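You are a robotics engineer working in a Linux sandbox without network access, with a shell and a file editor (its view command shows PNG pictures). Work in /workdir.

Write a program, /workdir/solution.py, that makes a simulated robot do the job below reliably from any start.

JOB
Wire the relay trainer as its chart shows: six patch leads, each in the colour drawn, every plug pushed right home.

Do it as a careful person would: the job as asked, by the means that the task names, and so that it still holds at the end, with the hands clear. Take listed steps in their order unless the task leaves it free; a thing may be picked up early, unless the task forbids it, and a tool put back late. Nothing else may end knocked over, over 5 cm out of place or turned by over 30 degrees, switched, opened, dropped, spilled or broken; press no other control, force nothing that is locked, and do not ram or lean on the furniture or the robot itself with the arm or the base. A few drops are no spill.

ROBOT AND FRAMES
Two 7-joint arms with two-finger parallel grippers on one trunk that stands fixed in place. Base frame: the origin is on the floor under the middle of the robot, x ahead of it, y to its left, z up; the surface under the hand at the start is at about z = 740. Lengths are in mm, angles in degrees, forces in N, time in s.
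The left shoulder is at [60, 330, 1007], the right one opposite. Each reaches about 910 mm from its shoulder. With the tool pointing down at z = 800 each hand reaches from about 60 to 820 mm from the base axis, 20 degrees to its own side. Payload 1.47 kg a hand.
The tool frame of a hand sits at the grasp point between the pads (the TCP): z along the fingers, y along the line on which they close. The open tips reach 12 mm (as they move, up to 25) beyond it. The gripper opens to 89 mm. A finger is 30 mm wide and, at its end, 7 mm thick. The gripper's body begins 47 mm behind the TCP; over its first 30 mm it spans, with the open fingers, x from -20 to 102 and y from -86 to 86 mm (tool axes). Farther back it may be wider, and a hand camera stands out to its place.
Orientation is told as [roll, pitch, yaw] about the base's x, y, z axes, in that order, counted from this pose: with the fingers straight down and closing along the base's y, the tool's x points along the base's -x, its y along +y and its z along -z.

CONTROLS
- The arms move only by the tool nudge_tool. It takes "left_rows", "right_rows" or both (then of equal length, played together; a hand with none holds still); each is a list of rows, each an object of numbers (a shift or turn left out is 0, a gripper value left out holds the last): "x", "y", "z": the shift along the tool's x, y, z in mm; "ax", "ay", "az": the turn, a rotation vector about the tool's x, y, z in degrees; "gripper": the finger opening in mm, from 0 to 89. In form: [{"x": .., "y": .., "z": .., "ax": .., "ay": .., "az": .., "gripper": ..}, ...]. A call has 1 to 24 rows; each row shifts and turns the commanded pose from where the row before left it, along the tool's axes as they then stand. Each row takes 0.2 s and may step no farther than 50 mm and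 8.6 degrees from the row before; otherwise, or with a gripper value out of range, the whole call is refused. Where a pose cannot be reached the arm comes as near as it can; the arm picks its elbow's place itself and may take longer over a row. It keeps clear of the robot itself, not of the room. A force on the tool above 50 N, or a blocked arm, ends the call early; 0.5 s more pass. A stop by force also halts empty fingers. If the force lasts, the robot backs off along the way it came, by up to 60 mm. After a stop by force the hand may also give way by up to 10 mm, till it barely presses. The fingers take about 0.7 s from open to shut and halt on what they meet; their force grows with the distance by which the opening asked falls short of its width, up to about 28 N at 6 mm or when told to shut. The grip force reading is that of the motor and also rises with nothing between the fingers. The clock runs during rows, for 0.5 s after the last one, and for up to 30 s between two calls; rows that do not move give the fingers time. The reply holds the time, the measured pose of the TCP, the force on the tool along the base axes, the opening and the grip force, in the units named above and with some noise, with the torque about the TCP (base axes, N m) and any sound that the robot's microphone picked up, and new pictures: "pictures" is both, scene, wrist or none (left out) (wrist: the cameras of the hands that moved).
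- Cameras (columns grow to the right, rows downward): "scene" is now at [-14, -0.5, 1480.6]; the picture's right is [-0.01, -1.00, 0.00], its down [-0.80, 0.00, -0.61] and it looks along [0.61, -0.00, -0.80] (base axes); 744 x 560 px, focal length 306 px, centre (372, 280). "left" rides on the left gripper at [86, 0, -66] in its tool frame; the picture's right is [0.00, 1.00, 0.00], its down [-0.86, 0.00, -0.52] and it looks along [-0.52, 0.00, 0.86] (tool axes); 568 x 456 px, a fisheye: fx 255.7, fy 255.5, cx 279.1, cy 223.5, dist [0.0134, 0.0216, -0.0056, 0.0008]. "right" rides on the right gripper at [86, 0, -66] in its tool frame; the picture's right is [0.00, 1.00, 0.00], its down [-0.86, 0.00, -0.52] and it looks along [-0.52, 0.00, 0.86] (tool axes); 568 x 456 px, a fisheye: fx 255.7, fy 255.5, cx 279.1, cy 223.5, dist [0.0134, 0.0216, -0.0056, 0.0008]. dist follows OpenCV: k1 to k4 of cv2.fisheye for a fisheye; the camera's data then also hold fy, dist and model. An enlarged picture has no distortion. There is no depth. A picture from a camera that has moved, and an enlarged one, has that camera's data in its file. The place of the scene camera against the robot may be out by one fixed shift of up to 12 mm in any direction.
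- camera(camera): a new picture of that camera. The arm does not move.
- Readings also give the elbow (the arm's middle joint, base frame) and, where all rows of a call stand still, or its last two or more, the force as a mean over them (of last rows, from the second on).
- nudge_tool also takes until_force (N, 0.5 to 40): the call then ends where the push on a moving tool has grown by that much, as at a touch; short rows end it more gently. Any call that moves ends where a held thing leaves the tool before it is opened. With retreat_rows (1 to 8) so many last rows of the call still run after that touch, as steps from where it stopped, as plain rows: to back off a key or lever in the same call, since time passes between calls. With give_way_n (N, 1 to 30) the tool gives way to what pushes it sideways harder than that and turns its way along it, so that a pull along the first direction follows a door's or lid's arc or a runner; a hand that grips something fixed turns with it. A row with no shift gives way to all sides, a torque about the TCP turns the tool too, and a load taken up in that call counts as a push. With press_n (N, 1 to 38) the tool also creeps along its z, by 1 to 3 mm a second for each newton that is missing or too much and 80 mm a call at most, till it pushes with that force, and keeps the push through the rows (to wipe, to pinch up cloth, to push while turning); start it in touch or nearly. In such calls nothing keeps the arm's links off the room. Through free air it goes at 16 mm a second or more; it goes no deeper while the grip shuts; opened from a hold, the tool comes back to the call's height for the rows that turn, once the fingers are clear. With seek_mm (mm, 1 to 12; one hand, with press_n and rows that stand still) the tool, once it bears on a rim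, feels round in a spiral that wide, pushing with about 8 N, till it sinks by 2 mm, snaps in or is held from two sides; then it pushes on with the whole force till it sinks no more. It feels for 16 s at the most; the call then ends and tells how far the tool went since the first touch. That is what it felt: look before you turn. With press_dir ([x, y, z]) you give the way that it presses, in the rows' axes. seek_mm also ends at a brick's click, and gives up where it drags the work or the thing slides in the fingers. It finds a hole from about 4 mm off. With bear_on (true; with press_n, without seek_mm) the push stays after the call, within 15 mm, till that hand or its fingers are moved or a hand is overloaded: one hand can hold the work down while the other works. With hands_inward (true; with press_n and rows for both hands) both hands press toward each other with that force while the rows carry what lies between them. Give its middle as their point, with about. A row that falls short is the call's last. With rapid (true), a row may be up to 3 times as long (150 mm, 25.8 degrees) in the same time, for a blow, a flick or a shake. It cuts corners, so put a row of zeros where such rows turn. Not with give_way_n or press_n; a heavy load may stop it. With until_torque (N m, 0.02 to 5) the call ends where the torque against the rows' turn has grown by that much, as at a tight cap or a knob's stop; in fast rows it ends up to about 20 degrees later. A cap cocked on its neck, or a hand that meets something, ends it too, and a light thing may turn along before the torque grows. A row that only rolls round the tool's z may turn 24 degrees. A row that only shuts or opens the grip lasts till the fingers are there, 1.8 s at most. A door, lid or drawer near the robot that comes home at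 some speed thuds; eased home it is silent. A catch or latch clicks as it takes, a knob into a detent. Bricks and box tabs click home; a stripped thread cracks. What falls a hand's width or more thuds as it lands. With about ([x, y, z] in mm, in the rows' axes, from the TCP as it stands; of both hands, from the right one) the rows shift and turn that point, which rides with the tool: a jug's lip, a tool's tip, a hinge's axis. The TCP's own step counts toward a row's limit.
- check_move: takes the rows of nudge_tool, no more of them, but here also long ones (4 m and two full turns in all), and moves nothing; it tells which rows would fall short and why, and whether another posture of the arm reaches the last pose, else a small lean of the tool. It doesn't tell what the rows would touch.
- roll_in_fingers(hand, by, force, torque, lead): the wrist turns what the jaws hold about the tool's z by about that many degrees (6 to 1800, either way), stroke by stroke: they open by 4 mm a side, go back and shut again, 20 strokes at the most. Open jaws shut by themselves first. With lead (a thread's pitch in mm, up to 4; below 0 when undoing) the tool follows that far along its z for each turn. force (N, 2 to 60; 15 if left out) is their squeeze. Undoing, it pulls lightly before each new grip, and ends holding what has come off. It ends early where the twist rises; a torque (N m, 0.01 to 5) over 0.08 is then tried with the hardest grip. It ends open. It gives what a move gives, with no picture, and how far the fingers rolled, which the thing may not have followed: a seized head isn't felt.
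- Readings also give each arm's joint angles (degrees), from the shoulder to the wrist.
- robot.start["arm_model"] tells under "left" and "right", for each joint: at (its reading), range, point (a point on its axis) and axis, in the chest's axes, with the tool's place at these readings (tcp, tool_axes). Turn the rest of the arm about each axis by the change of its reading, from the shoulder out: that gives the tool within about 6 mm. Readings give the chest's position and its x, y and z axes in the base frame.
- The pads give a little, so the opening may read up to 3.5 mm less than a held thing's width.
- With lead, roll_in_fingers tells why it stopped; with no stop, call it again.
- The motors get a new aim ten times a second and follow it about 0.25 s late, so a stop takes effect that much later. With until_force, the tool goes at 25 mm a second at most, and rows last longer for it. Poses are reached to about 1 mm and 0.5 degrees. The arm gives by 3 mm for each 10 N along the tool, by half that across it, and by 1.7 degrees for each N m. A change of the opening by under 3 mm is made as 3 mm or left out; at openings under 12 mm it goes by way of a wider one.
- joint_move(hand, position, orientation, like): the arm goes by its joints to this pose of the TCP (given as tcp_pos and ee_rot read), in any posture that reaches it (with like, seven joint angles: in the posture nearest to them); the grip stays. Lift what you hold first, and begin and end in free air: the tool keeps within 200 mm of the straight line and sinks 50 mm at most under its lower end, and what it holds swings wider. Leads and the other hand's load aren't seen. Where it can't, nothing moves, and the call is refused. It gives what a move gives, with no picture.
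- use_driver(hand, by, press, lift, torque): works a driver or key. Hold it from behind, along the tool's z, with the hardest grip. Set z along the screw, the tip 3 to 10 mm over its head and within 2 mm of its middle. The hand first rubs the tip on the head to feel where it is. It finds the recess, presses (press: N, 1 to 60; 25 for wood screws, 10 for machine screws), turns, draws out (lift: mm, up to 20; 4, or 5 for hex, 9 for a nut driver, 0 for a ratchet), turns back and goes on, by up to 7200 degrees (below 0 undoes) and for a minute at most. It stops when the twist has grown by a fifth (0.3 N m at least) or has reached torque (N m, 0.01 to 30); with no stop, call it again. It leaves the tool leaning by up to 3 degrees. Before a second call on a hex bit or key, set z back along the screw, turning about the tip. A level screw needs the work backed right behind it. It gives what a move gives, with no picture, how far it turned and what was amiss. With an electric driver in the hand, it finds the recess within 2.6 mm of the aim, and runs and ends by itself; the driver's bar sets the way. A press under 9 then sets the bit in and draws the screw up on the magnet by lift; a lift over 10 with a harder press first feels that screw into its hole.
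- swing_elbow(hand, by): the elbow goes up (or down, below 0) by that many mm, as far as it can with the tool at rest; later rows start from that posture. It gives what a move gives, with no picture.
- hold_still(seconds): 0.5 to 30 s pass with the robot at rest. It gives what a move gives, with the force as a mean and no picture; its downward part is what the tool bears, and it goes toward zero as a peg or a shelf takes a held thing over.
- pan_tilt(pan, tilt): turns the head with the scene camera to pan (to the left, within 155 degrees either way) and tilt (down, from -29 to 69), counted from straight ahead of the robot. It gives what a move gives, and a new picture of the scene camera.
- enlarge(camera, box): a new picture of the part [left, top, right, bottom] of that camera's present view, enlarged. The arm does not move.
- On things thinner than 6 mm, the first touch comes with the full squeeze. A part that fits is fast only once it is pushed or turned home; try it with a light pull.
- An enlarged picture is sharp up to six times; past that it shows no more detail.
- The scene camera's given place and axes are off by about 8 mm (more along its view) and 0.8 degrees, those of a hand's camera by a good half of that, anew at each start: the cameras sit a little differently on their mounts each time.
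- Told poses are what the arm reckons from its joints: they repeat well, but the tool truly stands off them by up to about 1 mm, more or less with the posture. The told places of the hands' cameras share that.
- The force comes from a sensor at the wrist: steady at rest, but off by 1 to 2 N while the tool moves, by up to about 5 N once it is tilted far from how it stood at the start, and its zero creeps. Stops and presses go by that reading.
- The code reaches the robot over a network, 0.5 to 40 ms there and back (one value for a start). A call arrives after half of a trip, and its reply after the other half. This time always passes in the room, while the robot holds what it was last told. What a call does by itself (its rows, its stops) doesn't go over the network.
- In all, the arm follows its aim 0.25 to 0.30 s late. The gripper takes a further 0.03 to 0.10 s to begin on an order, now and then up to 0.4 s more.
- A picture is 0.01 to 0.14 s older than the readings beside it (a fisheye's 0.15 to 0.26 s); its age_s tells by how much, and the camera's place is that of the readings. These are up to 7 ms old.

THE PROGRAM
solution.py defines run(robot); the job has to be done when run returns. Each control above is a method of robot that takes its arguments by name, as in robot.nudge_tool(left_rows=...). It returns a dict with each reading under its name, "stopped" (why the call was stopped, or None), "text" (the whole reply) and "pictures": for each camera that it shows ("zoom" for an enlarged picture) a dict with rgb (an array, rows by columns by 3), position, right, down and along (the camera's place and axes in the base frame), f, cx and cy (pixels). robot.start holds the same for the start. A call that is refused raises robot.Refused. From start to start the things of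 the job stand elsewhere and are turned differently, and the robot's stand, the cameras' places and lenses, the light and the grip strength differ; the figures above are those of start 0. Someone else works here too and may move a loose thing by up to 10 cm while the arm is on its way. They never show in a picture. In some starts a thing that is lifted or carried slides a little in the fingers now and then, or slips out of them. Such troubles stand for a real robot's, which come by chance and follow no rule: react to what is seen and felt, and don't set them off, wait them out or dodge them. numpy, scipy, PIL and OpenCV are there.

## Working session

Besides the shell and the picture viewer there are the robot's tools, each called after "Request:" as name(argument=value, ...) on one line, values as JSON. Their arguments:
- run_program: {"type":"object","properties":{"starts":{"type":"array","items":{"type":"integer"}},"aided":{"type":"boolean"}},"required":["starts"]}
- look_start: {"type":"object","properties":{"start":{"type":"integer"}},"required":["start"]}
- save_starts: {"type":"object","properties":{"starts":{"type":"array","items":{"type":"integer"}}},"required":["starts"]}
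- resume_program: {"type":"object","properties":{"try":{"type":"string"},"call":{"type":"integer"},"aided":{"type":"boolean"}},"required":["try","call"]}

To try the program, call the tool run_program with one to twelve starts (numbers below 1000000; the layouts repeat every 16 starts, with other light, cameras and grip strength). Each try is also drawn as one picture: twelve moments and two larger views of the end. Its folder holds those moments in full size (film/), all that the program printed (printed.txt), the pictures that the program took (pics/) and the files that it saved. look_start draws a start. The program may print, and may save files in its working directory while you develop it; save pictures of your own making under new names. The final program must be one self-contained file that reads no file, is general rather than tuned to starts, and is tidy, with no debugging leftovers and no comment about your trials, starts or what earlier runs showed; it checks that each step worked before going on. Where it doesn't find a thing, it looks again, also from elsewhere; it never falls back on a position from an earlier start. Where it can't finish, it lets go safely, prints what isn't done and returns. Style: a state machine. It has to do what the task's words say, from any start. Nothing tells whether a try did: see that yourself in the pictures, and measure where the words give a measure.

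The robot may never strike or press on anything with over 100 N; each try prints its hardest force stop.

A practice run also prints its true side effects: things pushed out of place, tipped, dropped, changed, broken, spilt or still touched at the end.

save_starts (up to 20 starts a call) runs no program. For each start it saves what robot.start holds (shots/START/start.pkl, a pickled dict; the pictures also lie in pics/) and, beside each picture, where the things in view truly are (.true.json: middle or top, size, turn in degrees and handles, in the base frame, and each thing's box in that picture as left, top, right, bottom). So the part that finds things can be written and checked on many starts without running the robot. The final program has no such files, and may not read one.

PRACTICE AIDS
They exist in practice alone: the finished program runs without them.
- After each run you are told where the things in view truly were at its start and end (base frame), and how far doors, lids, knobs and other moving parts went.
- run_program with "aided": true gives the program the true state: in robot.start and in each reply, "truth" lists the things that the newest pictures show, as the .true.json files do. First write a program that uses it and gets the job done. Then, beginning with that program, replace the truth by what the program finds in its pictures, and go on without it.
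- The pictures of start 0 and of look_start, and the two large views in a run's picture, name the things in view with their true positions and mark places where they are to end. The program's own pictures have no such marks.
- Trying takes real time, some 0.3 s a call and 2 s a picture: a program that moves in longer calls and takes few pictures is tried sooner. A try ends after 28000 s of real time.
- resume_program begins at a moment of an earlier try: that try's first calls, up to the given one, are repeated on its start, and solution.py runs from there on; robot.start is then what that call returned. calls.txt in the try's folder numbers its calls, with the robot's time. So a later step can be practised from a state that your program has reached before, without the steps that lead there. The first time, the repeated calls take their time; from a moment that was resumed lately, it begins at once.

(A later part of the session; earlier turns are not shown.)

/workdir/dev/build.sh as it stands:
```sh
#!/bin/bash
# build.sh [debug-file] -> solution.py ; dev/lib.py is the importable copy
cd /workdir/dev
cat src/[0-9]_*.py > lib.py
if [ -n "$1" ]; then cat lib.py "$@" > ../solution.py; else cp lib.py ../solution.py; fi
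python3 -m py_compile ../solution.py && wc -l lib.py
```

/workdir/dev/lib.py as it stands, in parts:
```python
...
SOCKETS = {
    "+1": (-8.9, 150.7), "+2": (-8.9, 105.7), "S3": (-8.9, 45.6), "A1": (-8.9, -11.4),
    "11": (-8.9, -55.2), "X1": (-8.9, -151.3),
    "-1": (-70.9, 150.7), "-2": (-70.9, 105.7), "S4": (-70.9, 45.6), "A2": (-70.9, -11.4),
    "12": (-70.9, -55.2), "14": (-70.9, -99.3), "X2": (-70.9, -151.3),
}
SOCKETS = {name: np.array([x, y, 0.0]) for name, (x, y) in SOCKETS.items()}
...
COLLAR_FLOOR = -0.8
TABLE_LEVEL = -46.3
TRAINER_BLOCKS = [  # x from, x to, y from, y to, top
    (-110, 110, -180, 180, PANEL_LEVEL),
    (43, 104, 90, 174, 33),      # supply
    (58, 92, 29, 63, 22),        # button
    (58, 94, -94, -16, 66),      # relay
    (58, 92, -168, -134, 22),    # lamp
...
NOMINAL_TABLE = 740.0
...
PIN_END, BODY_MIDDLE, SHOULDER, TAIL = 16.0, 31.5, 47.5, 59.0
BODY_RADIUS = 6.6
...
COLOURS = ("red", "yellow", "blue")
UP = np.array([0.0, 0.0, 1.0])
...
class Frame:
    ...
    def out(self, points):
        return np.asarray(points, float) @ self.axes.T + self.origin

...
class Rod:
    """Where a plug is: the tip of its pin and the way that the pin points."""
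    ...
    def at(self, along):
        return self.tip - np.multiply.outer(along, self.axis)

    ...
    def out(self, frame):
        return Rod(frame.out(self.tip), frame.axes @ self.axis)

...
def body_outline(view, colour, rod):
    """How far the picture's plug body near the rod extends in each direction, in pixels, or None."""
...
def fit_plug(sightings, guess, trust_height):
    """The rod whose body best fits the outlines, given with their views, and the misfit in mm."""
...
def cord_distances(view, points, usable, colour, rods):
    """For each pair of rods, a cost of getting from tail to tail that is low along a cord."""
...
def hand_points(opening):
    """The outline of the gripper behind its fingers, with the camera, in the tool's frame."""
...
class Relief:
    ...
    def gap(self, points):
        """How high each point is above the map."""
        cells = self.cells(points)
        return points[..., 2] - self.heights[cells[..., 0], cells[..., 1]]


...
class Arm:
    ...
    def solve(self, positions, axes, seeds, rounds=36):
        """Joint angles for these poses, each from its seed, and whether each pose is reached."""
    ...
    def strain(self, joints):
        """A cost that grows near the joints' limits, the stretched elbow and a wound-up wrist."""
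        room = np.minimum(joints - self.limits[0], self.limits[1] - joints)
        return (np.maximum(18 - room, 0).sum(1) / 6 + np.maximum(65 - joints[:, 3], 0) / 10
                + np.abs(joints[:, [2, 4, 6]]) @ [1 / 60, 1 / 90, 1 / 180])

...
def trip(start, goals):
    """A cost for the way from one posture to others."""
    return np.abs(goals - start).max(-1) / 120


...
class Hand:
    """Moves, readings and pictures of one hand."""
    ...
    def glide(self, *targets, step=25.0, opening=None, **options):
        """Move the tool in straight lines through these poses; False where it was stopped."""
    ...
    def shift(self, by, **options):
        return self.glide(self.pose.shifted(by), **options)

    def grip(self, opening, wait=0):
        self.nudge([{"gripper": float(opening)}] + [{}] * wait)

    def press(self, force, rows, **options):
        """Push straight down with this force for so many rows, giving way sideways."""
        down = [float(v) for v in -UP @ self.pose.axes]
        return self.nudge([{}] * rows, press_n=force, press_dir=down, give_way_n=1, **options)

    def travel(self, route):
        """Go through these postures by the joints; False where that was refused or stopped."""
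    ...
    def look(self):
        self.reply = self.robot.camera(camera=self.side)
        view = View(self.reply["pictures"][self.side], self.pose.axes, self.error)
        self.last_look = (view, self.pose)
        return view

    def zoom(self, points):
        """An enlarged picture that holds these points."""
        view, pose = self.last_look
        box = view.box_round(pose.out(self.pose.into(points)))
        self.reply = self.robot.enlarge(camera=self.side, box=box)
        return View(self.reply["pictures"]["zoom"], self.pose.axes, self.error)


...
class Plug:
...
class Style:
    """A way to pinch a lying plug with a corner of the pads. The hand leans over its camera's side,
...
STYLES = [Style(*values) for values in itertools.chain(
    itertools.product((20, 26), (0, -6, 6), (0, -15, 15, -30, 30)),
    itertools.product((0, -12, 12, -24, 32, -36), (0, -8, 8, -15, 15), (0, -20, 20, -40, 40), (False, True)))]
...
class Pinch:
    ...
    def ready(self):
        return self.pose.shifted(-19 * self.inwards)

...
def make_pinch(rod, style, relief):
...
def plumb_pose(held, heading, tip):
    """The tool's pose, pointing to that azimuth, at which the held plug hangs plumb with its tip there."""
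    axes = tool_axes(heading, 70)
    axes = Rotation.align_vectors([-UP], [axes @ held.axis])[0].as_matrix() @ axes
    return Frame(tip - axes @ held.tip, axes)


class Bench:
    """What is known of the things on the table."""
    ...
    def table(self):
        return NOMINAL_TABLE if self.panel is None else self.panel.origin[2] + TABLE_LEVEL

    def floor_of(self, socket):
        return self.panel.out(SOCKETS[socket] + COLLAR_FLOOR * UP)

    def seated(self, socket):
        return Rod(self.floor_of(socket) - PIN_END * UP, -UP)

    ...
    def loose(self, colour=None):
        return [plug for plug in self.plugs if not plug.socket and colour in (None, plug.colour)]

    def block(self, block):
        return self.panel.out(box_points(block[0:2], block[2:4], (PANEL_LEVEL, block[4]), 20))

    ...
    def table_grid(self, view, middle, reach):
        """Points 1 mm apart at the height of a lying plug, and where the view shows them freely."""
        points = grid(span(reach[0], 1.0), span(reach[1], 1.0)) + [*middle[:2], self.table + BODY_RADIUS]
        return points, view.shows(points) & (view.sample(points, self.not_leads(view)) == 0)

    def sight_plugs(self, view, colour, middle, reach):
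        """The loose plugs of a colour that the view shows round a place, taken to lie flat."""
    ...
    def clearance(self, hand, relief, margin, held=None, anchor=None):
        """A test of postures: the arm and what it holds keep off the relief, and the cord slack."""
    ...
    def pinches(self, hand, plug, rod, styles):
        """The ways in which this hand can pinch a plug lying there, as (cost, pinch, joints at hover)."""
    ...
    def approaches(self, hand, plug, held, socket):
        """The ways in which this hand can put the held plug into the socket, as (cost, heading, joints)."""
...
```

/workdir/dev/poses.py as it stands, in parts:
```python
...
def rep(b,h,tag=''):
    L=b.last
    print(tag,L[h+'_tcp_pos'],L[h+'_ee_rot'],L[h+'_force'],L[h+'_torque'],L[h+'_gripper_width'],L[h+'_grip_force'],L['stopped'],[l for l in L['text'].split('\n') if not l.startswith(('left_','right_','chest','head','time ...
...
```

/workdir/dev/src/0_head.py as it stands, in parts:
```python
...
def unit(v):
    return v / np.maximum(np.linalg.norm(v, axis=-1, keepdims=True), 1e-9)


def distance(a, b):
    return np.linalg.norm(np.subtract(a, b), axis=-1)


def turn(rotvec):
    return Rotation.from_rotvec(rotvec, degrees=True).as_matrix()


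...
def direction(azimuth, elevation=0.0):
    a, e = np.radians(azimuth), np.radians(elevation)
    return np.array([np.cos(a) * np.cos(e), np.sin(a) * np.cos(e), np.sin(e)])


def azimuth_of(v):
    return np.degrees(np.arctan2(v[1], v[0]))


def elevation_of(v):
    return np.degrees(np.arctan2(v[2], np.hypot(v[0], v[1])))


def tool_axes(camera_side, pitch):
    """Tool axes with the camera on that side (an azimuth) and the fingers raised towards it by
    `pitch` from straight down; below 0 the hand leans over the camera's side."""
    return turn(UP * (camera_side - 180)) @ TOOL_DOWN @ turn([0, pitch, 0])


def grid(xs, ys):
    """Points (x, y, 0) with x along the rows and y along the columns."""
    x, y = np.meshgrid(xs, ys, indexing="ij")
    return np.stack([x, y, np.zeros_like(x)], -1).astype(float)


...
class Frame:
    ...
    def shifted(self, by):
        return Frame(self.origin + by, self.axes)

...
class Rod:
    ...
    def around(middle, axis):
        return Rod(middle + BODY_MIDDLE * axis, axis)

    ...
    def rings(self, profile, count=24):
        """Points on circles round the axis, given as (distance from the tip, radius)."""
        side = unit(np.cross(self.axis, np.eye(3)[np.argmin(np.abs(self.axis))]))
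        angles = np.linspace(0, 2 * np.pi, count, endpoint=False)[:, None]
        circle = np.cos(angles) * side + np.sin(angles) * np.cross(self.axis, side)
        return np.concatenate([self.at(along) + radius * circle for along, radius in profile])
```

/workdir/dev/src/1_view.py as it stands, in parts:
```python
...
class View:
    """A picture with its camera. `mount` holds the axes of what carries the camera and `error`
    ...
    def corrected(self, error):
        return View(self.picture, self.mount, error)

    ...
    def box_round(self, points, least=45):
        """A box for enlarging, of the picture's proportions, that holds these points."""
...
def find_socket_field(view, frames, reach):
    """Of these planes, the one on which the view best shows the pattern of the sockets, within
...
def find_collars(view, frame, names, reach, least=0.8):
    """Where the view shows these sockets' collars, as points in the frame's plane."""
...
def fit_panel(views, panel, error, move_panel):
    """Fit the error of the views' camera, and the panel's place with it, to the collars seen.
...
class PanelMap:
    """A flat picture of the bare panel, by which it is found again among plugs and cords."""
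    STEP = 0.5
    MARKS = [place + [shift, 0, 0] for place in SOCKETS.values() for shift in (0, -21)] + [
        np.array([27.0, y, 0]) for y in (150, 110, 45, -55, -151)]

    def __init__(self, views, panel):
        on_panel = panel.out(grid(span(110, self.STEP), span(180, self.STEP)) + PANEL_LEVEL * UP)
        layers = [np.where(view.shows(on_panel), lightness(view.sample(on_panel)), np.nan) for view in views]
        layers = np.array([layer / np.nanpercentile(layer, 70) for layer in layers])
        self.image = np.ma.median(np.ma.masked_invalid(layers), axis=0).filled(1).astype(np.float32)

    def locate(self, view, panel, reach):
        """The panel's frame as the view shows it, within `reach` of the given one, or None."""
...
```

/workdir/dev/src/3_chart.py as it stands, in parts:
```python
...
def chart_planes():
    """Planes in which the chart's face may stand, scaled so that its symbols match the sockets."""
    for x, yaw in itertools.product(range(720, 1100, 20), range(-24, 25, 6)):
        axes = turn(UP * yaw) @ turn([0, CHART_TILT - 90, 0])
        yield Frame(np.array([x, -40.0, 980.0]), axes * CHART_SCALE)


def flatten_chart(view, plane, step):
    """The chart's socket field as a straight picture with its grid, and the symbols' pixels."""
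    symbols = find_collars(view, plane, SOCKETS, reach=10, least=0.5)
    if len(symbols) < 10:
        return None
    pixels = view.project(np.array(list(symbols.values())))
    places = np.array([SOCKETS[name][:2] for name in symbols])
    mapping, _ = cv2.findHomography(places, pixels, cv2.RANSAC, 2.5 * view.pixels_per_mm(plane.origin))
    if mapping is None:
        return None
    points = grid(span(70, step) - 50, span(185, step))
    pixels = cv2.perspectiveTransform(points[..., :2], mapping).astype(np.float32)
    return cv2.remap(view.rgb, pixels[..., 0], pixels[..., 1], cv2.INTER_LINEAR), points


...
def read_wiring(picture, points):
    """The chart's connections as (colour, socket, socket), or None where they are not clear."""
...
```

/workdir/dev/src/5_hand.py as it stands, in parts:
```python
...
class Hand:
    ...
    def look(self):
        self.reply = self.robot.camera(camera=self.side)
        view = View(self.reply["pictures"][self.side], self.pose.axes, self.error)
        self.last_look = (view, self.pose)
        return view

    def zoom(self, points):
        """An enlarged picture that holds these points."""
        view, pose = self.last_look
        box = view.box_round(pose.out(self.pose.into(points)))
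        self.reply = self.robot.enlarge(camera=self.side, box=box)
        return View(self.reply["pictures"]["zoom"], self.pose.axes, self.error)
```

View /workdir/v/m.png

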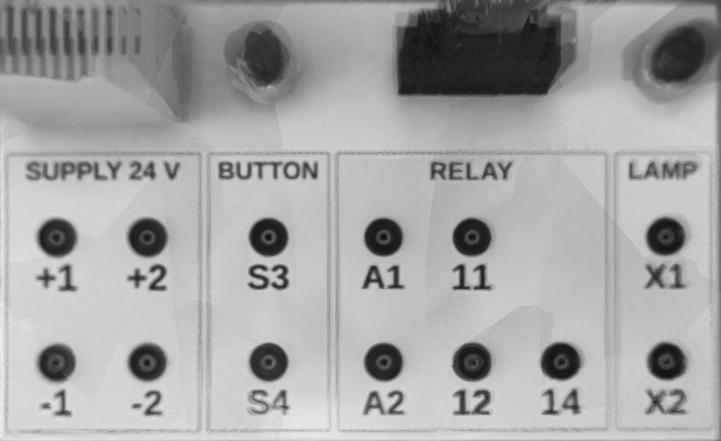

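```bash
cd /workdir/dev/src
sed -i 's/np.array(\[27.0, y, 0\]) for y in (150, 110, 45, -55, -151)/np.array([25.0, y, 0]) for y in (145, 108, 45, -55, -151)/' 1_view.py
cat > 7_job.py <<'E'

# ---------------------------------------------------------------- the job

class GiveUp(Exception):
    """The job cannot go on."""


class Job:
    """The state machine. Each state is a method that returns the next state, or None at the end."""
    SETBACKS_PER_PLUG = 14

    def __init__(self, robot):
        self.robot = robot
        self.hands = [Hand(robot, "left"), Hand(robot, "right")]
        self.bench = Bench()
        self.scene_error = np.zeros(6)
        self.panel_map = None
        self.wiring = []
        self.hand = None       # the hand at work
        self.plug = None       # the plug that it works on,
        self.socket = None     # and where that belongs
        self.pinch = None
        self.held = None       # the plug's rod in the tool's frame while it is held
        self.heading = None
        self.target = None
        self.sightings = []
        self.setbacks = 0

    def run(self):
        state = self.find_trainer
        try:
            while state:
                state = state()
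        except GiveUp as reason:
            print(f"Giving up: {reason}.")
        self.finish()

    def setback(self, what):
        self.setbacks += 1
        if self.setbacks > self.SETBACKS_PER_PLUG:
            raise GiveUp(what)

    # ---- moving about

    def go(self, hand, joints):
        """Take the arm to a posture, clear of everything; False where there is no way."""
        held = self.held if hand is self.hand else None
        mate = self.plug.mate if held else None
        anchor = self.bench.seated(mate.socket).at(TAIL) if held and mate.socket else None
        for margin, arcs in ((14, True), (6, False)):
            relief = self.bench.relief(margin, arcs, without=[self.plug] if held else [])
            allowed = self.bench.clearance(hand, relief, margin / 2, held, anchor)
            route = hand.arm.route(hand.joints, joints, allowed, stray=70 if held else 150)
            if route:
                return hand.travel(route)
        return False

    def go_to(self, hand, pose):
        joints, _ = hand.arm.postures([pose], hand.joints)
        if not len(joints):
            return False
        order = np.argsort(hand.arm.strain(joints) + trip(hand.joints, joints))
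        return any(self.go(hand, posture) for posture in joints[order])

    def park(self, hand):
        if not hand.parked:
            pose = Frame(np.array([380.0, hand.sign * 600, 1000]), tool_axes(0, 0))
            if not self.go_to(hand, pose):
                hand.shift(60 * UP, until_force=10)
                if not self.go_to(hand, pose):
                    raise GiveUp(f"the {hand.side} arm cannot get out of the way")
            hand.parked = True

    def take_turn(self, hand):
        for other in self.hands:
            if other is not hand:
                self.park(other)
        self.hand = hand

    # ---- looking

    def scene(self, points=None):
        """A picture of the scene camera, enlarged round the points if there are any."""
        view = View(self.robot.camera(camera="scene")["pictures"]["scene"], np.eye(3), self.scene_error)
        return view if points is None else self.scene_zoom(view, points)

    def scene_zoom(self, view, points):
        reply = self.robot.enlarge(camera="scene", box=view.box_round(points, least=62))
        return View(reply["pictures"]["zoom"], np.eye(3), self.scene_error)

    def track_panel(self, view):
        """Update the trainer's place from a view; gives how far it has moved, or None if unseen."""
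        old = self.bench.panel
        new = self.panel_map.locate(view, old, 8)
        if new is None:
            new = self.panel_map.locate(view, old, 125)
            new = new and self.panel_map.locate(view, new, 8)
        if new is None:
            return None
        self.bench.panel = new
        corners = [SOCKETS["+1"], SOCKETS["X2"]]
        return distance(new.out(corners), old.out(corners)).max()

    # ---- states: getting to know the bench

    def find_trainer(self):
        for hand in self.hands:
            self.park(hand)
        planes = [Frame(np.array([620, 0, NOMINAL_TABLE - TABLE_LEVEL]), turn(UP * yaw))
                  for yaw in range(-44, 45, 2)]
        for pan, tilt in (None, None), (0, 45), (20, 45), (-20, 45), (0, 32), (0, 58):
            if pan is not None:
                self.robot.pan_tilt(pan=pan, tilt=tilt)
            view = self.scene()
            score, panel = find_socket_field(view, planes, (250, 400))
            chart_score, chart = find_socket_field(view, list(chart_planes()), (90, 300))
            if min(score, chart_score) > 0.6:
                self.bench.panel, self.bench.chart = panel, Frame(chart.origin, chart.axes)
                return self.calibrate
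        raise GiveUp("the trainer and its chart are not to be seen")

    def calibrate(self):
        """Find each hand camera's error, and the panel's exact place, from views of the sockets."""
        bench, views, panels = self.bench, [], []
        for hand in self.hands[::-1]:
            self.take_turn(hand)
            side, own = hand.sign, []
            for offset, camera_side, pitch in (([-50, side * 110, 135], -side * 90, 0), ([-130, 0, 150], 0, 0),
                                               ([-60, -side * 20, 125], side * 90, -10),
                                               ([-70, side * 20, 95], -side * 25, 65)):
                if self.go_to(hand, Frame(bench.panel.out(offset), tool_axes(camera_side, pitch))):
                    own.append(hand.look())
            error, panel, counts, misfit = fit_panel(own, bench.panel, hand.error, move_panel=True)
            if sum(count >= 4 for count in counts) < 3 or misfit > 1.5:
                self.setback("the sockets cannot be made out")
                return self.find_trainer
            hand.error, bench.panel = error, panel
            views += [view.corrected(error) for view in own]
            panels.append(panel)
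        if distance(panels[0].origin, panels[1].origin) > 4:
            views = views[-len(own):]
        else:
            bench.panel = Frame((panels[0].origin + panels[1].origin) / 2, panel.axes)
        self.panel_map = PanelMap(views, bench.panel)
        return self.read_chart

    def read_chart(self):
        bench = self.bench
        self.park(self.hand)
        view = self.scene()
        close = self.scene_zoom(view, bench.block(TRAINER_BLOCKS[0]))
        self.track_panel(close)
        error, _, counts, misfit = fit_panel([close], bench.panel, self.scene_error, move_panel=False)
        if counts[0] >= 6 and misfit < 1.5:
            self.scene_error = error
        _, rough = find_socket_field(view.corrected(self.scene_error), list(chart_planes()), (90, 300))
        close = self.scene_zoom(view, rough.out(grid([-130, 40], [-205, 205])))
        _, bench.chart = find_socket_field(close, [
            Frame(rough.origin + [x, 0, 0], turn(UP * yaw) @ rough.axes)
            for x in range(-20, 21, 10) for yaw in range(-6, 7, 2)], (30, 30))
        flat = flatten_chart(close, bench.chart)
        self.wiring = flat and read_wiring(*flat)
        if not self.wiring:
            self.setback("the chart cannot be read")
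            self.robot.pan_tilt(pan=float(azimuth_of(rough.origin)) + 5 * (self.setbacks % 3 - 1), tilt=42)
            return self.read_chart
        return self.find_leads

    def scene_plugs(self):
        """All loose plugs that the scene camera shows, by colour, and a view of the whole table."""
        bench, view = self.bench, self.scene()
        found = {colour: [] for colour in COLOURS}
        middle = bench.panel.out([-30, 0, TABLE_LEVEL])
        for side in (1, -1):
            centre, reach = middle + [0, side * 240, 0], (310, 290)
            close = self.scene_zoom(view, centre + grid([-reach[0], reach[0]], [-reach[1], reach[1]]) * 0.85)
            for colour, rods in found.items():
                rods += [rod for rod in bench.sight_plugs(close, colour, centre, reach)
                         if all(distance(rod.middle, other.middle) > 10 for other in rods)]
        return found, view

    def find_leads(self):
        bench = self.bench
        found, view = self.scene_plugs()
        points, usable = bench.table_grid(view, bench.panel.origin, (420, 720))
        bench.plugs = []
        for colour, rods in found.items():
            wanted = sum(link[0] == colour for link in self.wiring)
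            if len(rods) < 2 * wanted:
                self.setback(f"not all {colour} plugs are to be seen")
                self.robot.pan_tilt(pan=8 * (self.setbacks % 3 - 1), tilt=44 + 6 * (self.setbacks % 2))
                return self.find_leads
            costs = cord_distances(view, points, usable, colour, rods)
            order = min(itertools.permutations(range(len(rods)), 2 * wanted),
                        key=lambda order: costs[order[::2], order[1::2]].sum())
            for a, b in zip(order[::2], order[1::2]):
                first, second = Plug(colour, rods[a]), Plug(colour, rods[b])
                first.mate, second.mate = second, first
                bench.plugs += [first, second]
        return self.choose

    # ---- states: one plug

    def choose(self):
        """Take the next plug: a lead is finished before the next, and the back row comes first,
        since the hand reaches over the front row."""
        bench, filled = self.bench, self.bench.filled()
        self.setbacks = 0
        for colour, *ends in self.wiring:
            for end, other in (ends, ends[::-1]):
                if other in filled and end not in filled:
                    self.plug = next(plug.mate for plug in bench.plugs if plug.socket == other)
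                    self.socket = end
                    return self.find_plug
        links = [link for link in self.wiring if link[1] not in filled]
        if not links:
            return self.inspect

        def way(plug, socket):
            return distance(plug.rod.middle, bench.floor_of(socket))

        options = []
        for colour in {link[0] for link in links}:
            pairs = [link[1:] for link in links if link[0] == colour]
            leads = [plug for plug in bench.loose(colour) if plug.rod.middle[0] <= plug.mate.rod.middle[0]]
            order = min(itertools.permutations(leads, len(pairs)), key=lambda order: sum(
                min(way(plug, end) for end in ends) ** 2 for plug, ends in zip(order, pairs)))
            for plug, ends in zip(order, pairs):
                socket = min(ends, key=lambda end: (-SOCKETS[end][0], way(plug, end)))
                other_side = self.hands_for(plug)[0] is not self.hand
                options.append(((-sum(SOCKETS[end][0] for end in ends), other_side), plug, socket))
        _, self.plug, self.socket = min(options, key=lambda option: option[0])
        return self.find_plug

    def hands_for(self, plug):
        """Both hands, the one on the plug's side first."""
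        y = plug.rod.middle[1] - self.bench.panel.origin[1] / 2
        return sorted(self.hands, key=lambda hand: -hand.sign * y - 120 * (hand is self.hand))

    def update_plugs(self, rods):
        """Match rods that were seen to the loose plugs of the present colour; gives those matched."""
        plugs = self.bench.loose(self.plug.colour)
        options = list(rods) + [None] * len(plugs)

        def cost(plug, rod):
            return 260 ** 2 if rod is None else distance(plug.rod.middle, rod.middle) ** 2
        order = min(itertools.permutations(options, len(plugs)), key=lambda order: sum(map(cost, plugs, order)))
        matched = [(plug, rod) for plug, rod in zip(plugs, order) if rod is not None]
        for plug, rod in matched:
            plug.rod = rod
        return [plug for plug, _ in matched]

    def find_plug(self):
        """Bring a hand over the plug, and see from there that it lies where it was thought to."""
        bench, plug = self.bench, self.plug
        for hand in self.hands_for(plug):
            options = bench.pinches(hand, plug, plug.rod, STYLES)
            if options:
                self.take_turn(hand)
                self.pinch = next((pinch for _, pinch, joints in options[:8] if self.go(hand, joints)), None)
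                if self.pinch:
                    break
        else:
            self.setback(f"a {plug.colour} plug cannot be reached")
            return self.search_plug
        expected, view = plug.rod, hand.look()
        if plug not in self.update_plugs(bench.sight_plugs(view, plug.colour, expected.middle, (220, 220))):
            self.setback(f"a {plug.colour} plug is not to be found")
            return self.search_plug
        self.sightings = [view]
        if distance(plug.rod.middle, expected.middle) > 20 or plug.rod.axis @ expected.axis < 0.97:
            self.setback(f"a {plug.colour} plug does not lie still")
            return self.find_plug
        return self.pinch_plug

    def search_plug(self):
        for hand in self.hands:
            self.park(hand)
        found, _ = self.scene_plugs()
        self.update_plugs(found[self.plug.colour])
        return self.find_plug

    def pinch_plug(self):
        """Measure the plug from close by, feel for the table, close the fingers and lift."""
        bench, hand, plug, style = self.bench, self.hand, self.plug, self.pinch.style
        relief = bench.relief(1.5, without=[plug])
        pinch = make_pinch(plug.rod, style, relief)
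        arrived = hand.glide(pinch.ready.shifted(25 * UP), pinch.ready, step=18, opening=style.opening)
        views = self.sightings + [hand.zoom(plug.rod.rings([(-15, 25), (TAIL + 15, 25)]))]
        outlines = [body_outline(view, plug.colour, plug.rod) for view in views]
        misfit = np.inf
        if all(outline is not None for outline in outlines):
            rod, misfit = fit_plug(list(zip(views, outlines)), plug.rod, trust_height=False)
        if not arrived or misfit > 1.5:
            hand.glide(pinch.hover)
            self.setback(f"a {plug.colour} plug cannot be made out")
            return self.find_plug
        plug.rod = rod
        pinch = make_pinch(rod, style, relief)
        hand.glide(pinch.pose.shifted(-17 * pinch.inwards))
        hand.glide(pinch.pose.shifted(3 * pinch.inwards), step=3, until_force=3)
        short = (pinch.pose.origin - hand.pose.origin) @ pinch.inwards
        if short < 2.5:
            hand.grip(0, wait=2)
            self.held = Rod(pinch.held.tip + short * pinch.inwards @ pinch.pose.axes, pinch.held.axis)
            hand.shift(70 * UP, step=14)
            if self.holding():
                return self.carry if style.fit_to_plug_in else self.lay_aside
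            self.held = None
            hand.glide(pinch.ready, step=14)
            hand.grip(style.opening)
        hand.glide(pinch.hover)
        self.setback(f"a {plug.colour} plug cannot be picked up")
        return self.find_plug

    def holding(self):
        return 10.5 < self.hand.opening < 14.5

    def lost_plug(self):
        self.plug.rod = Rod.around(np.r_[self.hand.pose.origin[:2], self.bench.table + BODY_RADIUS], direction(0))
        self.held = None
        self.setback(f"a {self.plug.colour} plug keeps slipping away")
        return self.search_plug

    def lay_aside(self):
        """Put the held plug down where it can be taken in the way that plugging in needs."""
        bench, hand, plug = self.bench, self.hand, self.plug
        now = self.held.out(hand.pose)
        goal = bench.floor_of(plug.mate.socket or self.socket)
        crowded, free = bench.relief(25, arcs=True, without=[plug]), bench.relief(6, without=[plug])
        places = [Rod.around(place, direction(azimuth))
                  for place in bench.panel.out(grid(range(-280, 81, 40), range(-320, 321, 40)).reshape(-1, 3)
                                               + (TABLE_LEVEL + BODY_RADIUS) * UP)
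                  for azimuth in range(0, 360, 30)]
        options = []
        for rod in places:
            if distance(rod.at(TAIL), goal) < 235 and crowded.gap(rod.at(np.arange(-5.0, 90, 10))).min() > 0:
                away = unit((rod.middle - goal) * [1, 1, 0])
                spin = np.degrees(np.arccos(np.clip(rod.axis @ now.axis, -1, 1)))
                options.append((distance(rod.middle, now.middle) / 100 + spin / 120 + 1.0 * (1 - rod.axis @ away)
                                + max(0, rod.middle[0] - 680) / 25, rod))
        for _, rod in sorted(options, key=lambda option: option[0])[:60]:
            axes = turn(UP * (azimuth_of(rod.axis) - azimuth_of(now.axis))) @ hand.pose.axes
            pose = Frame(rod.tip - axes @ self.held.tip, axes)
            if free.gap(pose.out(hand_points(30))).min() < 8:
                continue
            again = bench.pinches(hand, plug, rod, [Style(20)])
            if again and again[0][0] < 6 and self.go_to(hand, pose.shifted(60 * UP)):
                break
        else:
            raise GiveUp(f"there is no room to take a {plug.colour} plug anew")
        if not self.holding():
            return self.lost_plug
        hand.glide(pose.shifted(14 * UP), step=16)
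        hand.shift(-25 * UP, step=3, until_force=3)
        plug.rod, self.held = self.held.out(hand.pose), None
        hand.grip(26, wait=1)
        hand.shift(70 * UP)
        self.setback(f"a {plug.colour} plug cannot be taken well")
        return self.find_plug

    def carry(self):
        """Take the plug to where it hangs near its socket, with the socket in view."""
        bench, hand, plug = self.bench, self.hand, self.plug
        floor = bench.floor_of(self.socket)
        allowed = bench.clearance(hand, bench.relief(8, arcs=True, without=[plug]), 2, self.held)
        for _, self.heading, joints in bench.approaches(hand, plug, self.held, self.socket)[:8]:
            across = direction(self.heading + 90)
            across *= np.sign(across @ (plug.mate.rod.middle - floor))
            poses = [plumb_pose(self.held, self.heading, floor + 24 * across - 30 * direction(self.heading) + rise * UP)
                     for rise in range(35, 110, 12)]
            postures, reached = hand.arm.solve(np.array([pose.origin for pose in poses]), poses[0].axes,
                                               [joints] * len(poses), rounds=10)
            postures = postures[reached & allowed(postures)]
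            if len(postures) and self.go(hand, postures[0]):
                return self.aim if self.holding() else self.lost_plug
        return self.lay_aside

    def aim(self):
        """See where the socket is and how the plug sits in the fingers."""
        bench, hand = self.bench, self.hand
        view = hand.look()
        moved = self.track_panel(view)
        if moved is not None and moved > 10:
            self.setback("the trainer does not stand still")
            return self.carry
        collar = find_collars(view, bench.panel, [self.socket], reach=3).get(self.socket)
        self.target = bench.floor_of(self.socket) if collar is None else collar + COLLAR_FLOOR * UP
        close = hand.zoom(self.held.out(hand.pose).rings([(-8, 16), (TAIL + 8, 16)]))
        return self.start_plug

    def start_plug(self):
        """Lower the pin into the bore, far enough for the plug to stand."""
        hand, held = self.hand, self.held
        rise = max(held.out(hand.pose).tip[2] - self.target[2], 10)
        along, across = direction(self.heading), direction(self.heading + 90)
        hand.glide(plumb_pose(held, self.heading, self.target + rise * UP),
                   plumb_pose(held, self.heading, self.target + 5 * UP), step=12)
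        for a, b in (0, 0), (2.5, 0), (-2.5, 0), (0, 2.5), (0, -2.5):
            if not self.holding():
                return self.lost_plug
            hand.glide(plumb_pose(held, self.heading, self.target + a * along + b * across + 3 * UP))
            hand.glide(hand.pose.shifted(-10 * UP), step=2, until_force=3)
            if self.target[2] - held.out(hand.pose).tip[2] > 3:
                hand.press(9, rows=6)
                return self.seat_plug
            hand.shift(5 * UP)
        hand.shift(30 * UP)
        self.setback(f"the bore of socket {self.socket} cannot be found")
        return self.carry

    def seat_plug(self):
        """Let go, set the fingers on the plug's shoulder and push it home."""
        hand, plug = self.hand, self.plug
        standing = self.held.out(hand.pose)
        hand.grip(24, wait=1)
        self.held, plug.socket = None, self.socket
        axes = tool_axes(self.heading, 70)
        edge = axes @ [-15, 0, 16]
        bore = np.r_[self.target[:2], standing.tip[2]]
        hand.glide(Frame(bore + (SHOULDER + 6) * UP - edge, axes), step=12)
        hand.grip(7.5, wait=1)
        hand.press(38, rows=14)
        plug.rod, plug.home = self.bench.seated(self.socket), True
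        hand.shift(14 * UP, step=7, opening=24)
        back = hand.pose.shifted(-36 * direction(self.heading))
        hand.glide(back, back.shifted(55 * UP), step=14)
        return self.choose

    def inspect(self):
        return None

    def finish(self):
        for hand in self.hands:
            self.park(hand)
        filled = {plug.socket for plug in self.bench.plugs if plug.home}
        for colour, *ends in self.wiring or []:
            if not filled.issuperset(ends):
                print(f"Not done: the {colour} lead from {ends[0]} to {ends[1]}.")


def run(robot):
    Job(robot).run()
E
sed -i 's/def flatten_chart(view, plane, step):/def flatten_chart(view, plane):/; s/grid(span(70, step) - 50, span(185, step))/grid(span(70, 1.0) - 50, span(185, 1.0))/' 3_chart.py
cat > ../debug.py <<'E'


# ======================= development recorder (not part of the final program)
import pickle as _pk, time as _tm, functools as _ft, traceback as _tb, warnings as _w
_w.filterwarnings('ignore')
np.set_printoptions(precision=1, suppress=True, linewidth=200)
class _Rec:
    def __init__(s, r):
        s.r = r; s.start = r.start; s.Refused = r.Refused; s.n = 0; s.job = None; s.state = ''; s.truth = None; s.t = 0
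    def __getattr__(s, name):
        def f(**k):
            s.n += 1
            try: rep = getattr(s.r, name)(**k)
            except s.r.Refused as e:
                print(f'   #{s.n} {name} REFUSED {str(e)[:200]}'); raise
            s.t = rep['time_s']
            h = k.get('hand') or ('left' if 'left_rows' in k else 'right' if 'right_rows' in k else None)
            if h:
                opt = {a: b for a, b in k.items() if a in ('until_force', 'press_n')}
                heard = [l for l in rep['text'].split('\n') if l.startswith('heard')]
                q = np.round(rep[h + '_joint angles']).astype(int).tolist() if name == 'joint_move' else ''
                dq = int(np.abs(np.array(k['like']) - rep[h + '_joint angles']).max()) if 'like' in k else ''
                print(f"   #{s.n} {name[:5]} {h[0]} t{s.t:.0f} {rep[h+'_tcp_pos']} F{rep[h+'_force']} w{rep[h+'_gripper_width']} {opt or ''} {q} {dq} {heard or ''} {(rep['stopped'] or '')[:90]}")
            if rep.get('pictures'):
                s.truth = rep.get('truth')
                j = s.job; b = j.bench
                snap = dict(state=s.state, call=name, args=k, reply=rep, errors={h.side: h.error for h in j.hands}, scene_error=j.scene_error,
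                            panel=b.panel and (b.panel.origin, b.panel.axes), chart=b.chart and (b.chart.origin, b.chart.axes),
                            plugs=[(p.colour, p.rod.tip, p.rod.axis, p.socket) for p in b.plugs],
                            plug=b.plugs.index(j.plug) if j.plug in b.plugs else None, socket=j.socket,
                            held=j.held and (j.held.tip, j.held.axis), hand=j.hand and j.hand.side)
                _pk.dump(snap, open(f'p{s.n:03d}_{s.state}.pkl', 'wb'))
            return rep
        return f
def _say(rod): return f'mid{rod.at(29.5)} az{azimuth_of(rod.axis):.0f} el{elevation_of(rod.axis):.0f}'
def _wrap(name):
    orig = getattr(Job, name)
    @_ft.wraps(orig)
    def g(self):
        R = self.robot; R.state = name; c0 = _tm.process_time()
        print(f'> {name}', (self.plug.colour, self.socket, _say(self.plug.rod)) if self.plug and name in ('find_plug', 'pinch_plug', 'carry', 'lay_aside') else '')
        nxt = orig(self)
        if name == 'calibrate': print('  err', [h.error.round(2).tolist() for h in self.hands], self.bench.panel.origin, self.bench.panel.yaw)
        if name == 'read_chart': print('  ', self.wiring, self.scene_error, self.bench.chart.origin, self.bench.chart.yaw)
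        if name == 'find_leads': print('  ', '; '.join(p.colour[0] + _say(p.rod) for p in self.bench.plugs))
        if name == 'find_plug' and self.pinch: print('  ', self.pinch.style, f'depth {self.pinch.depth:.1f}')
        if self.held and name in ('pinch_plug', 'aim'): print('   held', self.held.tip, self.held.axis.round(3).tolist(), 'now', _say(self.held.out(self.hand.pose)), 'target', self.target)
        if R.truth and self.plug and name in ('find_plug', 'pinch_plug', 'aim'):
            ref = self.held.out(self.hand.pose).at(29.5) if self.held and name == 'aim' else self.plug.rod.at(29.5)
            T = R.truth['things'] if isinstance(R.truth, dict) else R.truth
            T = [t for t in T if t['name'] == self.plug.colour + ' plug']
            if T:
                t = min(T, key=lambda t: distance(t['centre'], ref)); print('   truth', t['centre'], t.get('tilt'), 'est-truth', ref - t['centre'])
        if _tm.process_time() - c0 > 4: print(f'   cpu {_tm.process_time() - c0:.0f}')
        return nxt
    setattr(Job, name, g)
for _n, _f in list(vars(Job).items()):
    if callable(_f) and _f.__code__.co_argcount == 1 and _n not in ('run', 'holding', 'scene_plugs'): _wrap(_n)
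_sb = Job.setback
def _setback(self, what):
    print('  !! setback', self.setbacks, what); _sb(self, what)
Job.setback = _setback
def run(robot):
    R = _Rec(robot); R.job = Job(R); t = _tm.time()
    try: R.job.run()
    except Exception: print(_tb.format_exc())
    print('END calls', R.n, 'sim', R.t, 'real', round(_tm.time() - t))
E
cd /workdir; dev/build.sh debug.py
```

```text
1459 lib.py
```

Request:
run_program(starts=[0], aided=true)

```text
start 0: the program ran to its end; ended at 6 s after 3 calls; force stops 0; side effects: none; picture: runs/012_start0/film.png
truly, at the start (base frame, mm): red patch lead middle [422.0, 284.0, 743.0]; red plug middle [436.0, 162.0, 746.0], turned 57.0 degrees; red plug middle [482.0, 176.0, 746.0], turned 52.0 degrees; red patch lead middle [643.0, -383.0, 743.0]; red plug middle [640.0, -260.0, 746.0], turned 134.0 degrees; red plug middle [688.0, -268.0, 746.0], turned 12.0 degrees; yellow patch lead middle [629.0, 383.0, 743.0]; yellow plug middle [599.0, 263.0, 746.0], turned 140.0 degrees; yellow plug middle [647.0, 261.0, 746.0], turned 96.0 degrees; yellow patch lead middle [791.0, -301.0, 743.0]; yellow plug middle [811.0, -180.0, 746.0], turned 144.0 degrees; yellow plug middle [856.0, -197.0, 746.0], turned 7.0 degrees; blue patch lead middle [754.0, 401.0, 743.0]; blue plug middle [722.0, 282.0, 746.0], turned 25.0 degrees; blue plug middle [770.0, 279.0, 746.0], turned 111.0 degrees; blue patch lead middle [471.0, -330.0, 743.0]
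truly, at the end (base frame, mm): red patch lead middle [422.0, 284.0, 743.0]; red plug middle [436.0, 162.0, 746.0], turned 57.0 degrees; red plug middle [482.0, 176.0, 746.0], turned 52.0 degrees; red patch lead middle [643.0, -383.0, 743.0]; red plug middle [640.0, -260.0, 746.0], turned 134.0 degrees; red plug middle [688.0, -268.0, 746.0], turned 12.0 degrees; yellow patch lead middle [629.0, 383.0, 743.0]; yellow plug middle [599.0, 263.0, 746.0], turned 140.0 degrees; yellow plug middle [647.0, 261.0, 746.0], turned 96.0 degrees; yellow patch lead middle [791.0, -301.0, 743.0]; yellow plug middle [811.0, -180.0, 746.0], turned 144.0 degrees; yellow plug middle [856.0, -197.0, 746.0], turned 7.0 degrees; blue patch lead middle [754.0, 401.0, 743.0]; blue plug middle [722.0, 282.0, 746.0], turned 25.0 degrees; blue plug middle [770.0, 279.0, 746.0], turned 111.0 degrees; blue patch lead middle [471.0, -330.0, 743.0]
> find_trainer 
   #1 joint l t3 [380.2, 600.2, 999.4] F[-0.3, 0.2, -0.3] w88.9  [-39, -11, -1, 123, 0, 68, -40] 0  
   #2 joint r t6 [379.9, -600.4, 1000.4] F[-0.2, 0.3, 0.1] w88.9  [-38, -11, -2, 123, 0, 68, -40] 2  
Traceback (most recent call last):
  File "solution.py", line 1524, in run
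    try: R.job.run()
         ~~~~~~~~~^^
  File "solution.py", line 1049, in run
    state = state()
  File "solution.py", line 1501, in g
    nxt = orig(self)
  File "solution.py", line 1130, in find_trainer
    view = self.scene()
  File "solution.py", line 1100, in scene
    view = View(self.robot.camera(camera="scene")["pictures"]["scene"], np.eye(3), self.scene_error)
                ~~~~~~~~~~~~~~~~~^^^^^^^^^^^^^^^^
  File "solution.py", line 1475, in f
    s.t = rep['time_s']
          ~~~^^^^^^^^^^
KeyError: 'time_s'

END calls 3 sim 5.7 real 4
```

```bash
cd /workdir; wc -l dev/src/*; python3 - <<'E'
s=open('dev/src/5_hand.py').read()
s=s.replace('''        self.reply = self.robot.camera(camera=self.side)
        view = View(self.reply["pictures"][self.side], self.pose.axes, self.error)
''','''        picture = self.robot.camera(camera=self.side)["pictures"][self.side]
        view = View(picture, self.pose.axes, self.error)
''').replace('''        self.reply = self.robot.enlarge(camera=self.side, box=box)
        return View(self.reply["pictures"]["zoom"], self.pose.axes, self.error)
''','''        picture = self.robot.enlarge(camera=self.side, box=box)["pictures"]["zoom"]
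        return View(picture, self.pose.axes, self.error)
''')
open('dev/src/5_hand.py','w').write(s)
s=open('dev/debug.py').read()
s=s.replace("s.t = rep['time_s']","s.t = rep.get('time_s', s.t)").replace("reply=rep, ","reply=rep, poses={h.side: (h.pose.origin, h.pose.axes) for h in j.hands}, ")
open('dev/debug.py','w').write(s)
E
dev/build.sh debug.py
```

```text
  148 dev/src/0_head.py
  199 dev/src/1_view.py
   91 dev/src/2_plugs.py
   78 dev/src/3_chart.py
  173 dev/src/4_arm.py
   96 dev/src/5_hand.py
  231 dev/src/6_plan.py
  443 dev/src/7_job.py
 1459 total
1459 lib.py
```

Request:
run_program(starts=[0], aided=true)

```text
start 0: the program ran to its end; ended at 301 s after 325 calls; force stops 0; side effects: patch red0 a is still touched; picture: runs/013_start0/film.png
truly, at the start (base frame, mm): red patch lead middle [422.0, 284.0, 743.0]; red plug middle [436.0, 162.0, 746.0], turned 57.0 degrees; red plug middle [482.0, 176.0, 746.0], turned 52.0 degrees; red patch lead middle [643.0, -383.0, 743.0]; red plug middle [640.0, -260.0, 746.0], turned 134.0 degrees; red plug middle [688.0, -268.0, 746.0], turned 12.0 degrees; yellow patch lead middle [629.0, 383.0, 743.0]; yellow plug middle [599.0, 263.0, 746.0], turned 140.0 degrees; yellow plug middle [647.0, 261.0, 746.0], turned 96.0 degrees; yellow patch lead middle [791.0, -301.0, 743.0]; yellow plug middle [811.0, -180.0, 746.0], turned 144.0 degrees; yellow plug middle [856.0, -197.0, 746.0], turned 7.0 degrees; blue patch lead middle [754.0, 401.0, 743.0]; blue plug middle [722.0, 282.0, 746.0], turned 25.0 degrees; blue plug middle [770.0, 279.0, 746.0], turned 111.0 degrees; blue patch lead middle [471.0, -330.0, 743.0]
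truly, at the end (base frame, mm): red patch lead middle [428.0, 618.0, 841.0]; red plug middle [373.0, 600.0, 975.0], turned -52.0 degrees; red plug middle [512.0, 509.0, 748.0], turned 38.0 degrees; red patch lead middle [643.0, -383.0, 743.0]; red plug middle [640.0, -260.0, 746.0], turned 134.0 degrees; red plug middle [688.0, -268.0, 746.0], turned 12.0 degrees; yellow patch lead middle [629.0, 383.0, 743.0]; yellow plug middle [599.0, 263.0, 747.0], turned -1.0 degrees; yellow plug middle [647.0, 261.0, 747.0], turned 149.0 degrees; yellow patch lead middle [791.0, -301.0, 743.0]; yellow plug middle [811.0, -180.0, 746.0], turned 144.0 degrees; yellow plug middle [856.0, -197.0, 746.0], turned 7.0 degrees; blue patch lead middle [754.0, 401.0, 743.0]; blue plug middle [722.0, 282.0, 746.0], turned 25.0 degrees; blue plug middle [770.0, 279.0, 746.0], turned 111.0 degrees; blue patch lead middle [471.0, -330.0, 743.0]
] [-0.94, 0.0, 0.342] now mid[590.7 199.7 850.6] az92 el-90 target [622.4 175.5 785.3]
   truth [593.0, 200.0, 847.0] 21 est-truth [-2.3 -0.3  3.6]
> start_plug 
   #307 nudge l t283 [602.2, 174.6, 829.7] F[0.5, 0.9, 1.0] w12.5     
   #308 nudge l t284 [603.4, 174.7, 830.0] F[0.3, 1.1, 1.0] w12.5     
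   #309 nudge l t285 [603.2, 174.7, 828.2] F[0.3, 1.2, 1.3] w12.5 {'until_force': 3}    stopped in row 3 (left hand): the force on the tool changed by as much as was asked; the c
   #310 nudge l t285 [603.2, 174.8, 833.1] F[0.3, 1.0, 0.9] w12.5     
   #311 nudge l t286 [605.8, 175.5, 828.9] F[0.4, 1.0, 0.8] w12.5     
   #312 nudge l t287 [605.9, 174.8, 828.2] F[0.3, 1.2, 1.5] w12.5 {'until_force': 3}    stopped in row 2 (left hand): the force on the tool changed by as much as was asked; the c
   #313 nudge l t288 [605.5, 174.6, 833.2] F[0.3, 1.1, 0.8] w12.5     
   #314 nudge l t289 [600.3, 174.9, 829.1] F[0.5, 1.3, 0.8] w12.5     
   #315 nudge l t290 [600.2, 174.8, 828.0] F[0.3, 1.3, 1.4] w12.5 {'until_force': 3}    stopped in row 3 (left hand): the force on the tool changed by as much as was asked; the c
   #316 nudge l t290 [600.3, 174.9, 833.4] F[0.3, 0.9, 0.8] w12.5     
   #317 nudge l t291 [602.3, 178.1, 828.8] F[0.5, 1.0, 0.8] w12.5     
   #318 nudge l t292 [603.1, 177.6, 828.0] F[0.6, 1.1, 1.3] w12.5 {'until_force': 3}    stopped in row 3 (left hand): the force on the tool changed by as much as was asked; the c
   #319 nudge l t293 [602.7, 177.8, 832.9] F[0.5, 1.1, 0.7] w12.5     
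   #320 nudge l t294 [603.0, 172.1, 828.7] F[0.4, 1.1, 0.8] w12.5     
   #321 nudge l t295 [603.0, 171.7, 828.0] F[0.5, 1.2, 0.9] w12.5 {'until_force': 3}    stopped in row 3 (left hand): the force on the tool changed by as much as was asked; the c
   #322 nudge l t296 [602.8, 171.8, 833.2] F[0.7, 0.9, 0.8] w12.5     
   #323 nudge l t296 [602.7, 172.2, 863.0] F[0.4, 1.1, 0.5] w12.5     
  !! setback 14 the bore of socket +1 cannot be found
Giving up: the bore of socket +1 cannot be found.
> finish 
   #324 joint l t299 [491.1, 385.8, 932.0] F[0.5, 0.6, 0.2] w12.5  [-7, -20, 1, 159, 16, 5, -21] 1  
   #325 joint l t301 [379.2, 600.2, 1000.2] F[-0.1, -0.1, -0.5] w12.5  [-39, -11, -1, 123, 0, 68, -40] 1  
Not done: the red lead from +1 to S3.
Not done: the red lead from +2 to 11.
Not done: the yellow lead from A1 to S4.
Not done: the yellow lead from X1 to 14.
Not done: the blue lead from -1 to A2.
Not done: the blue lead from -2 to X2.
END calls 325 sim 300.9 real 473
```

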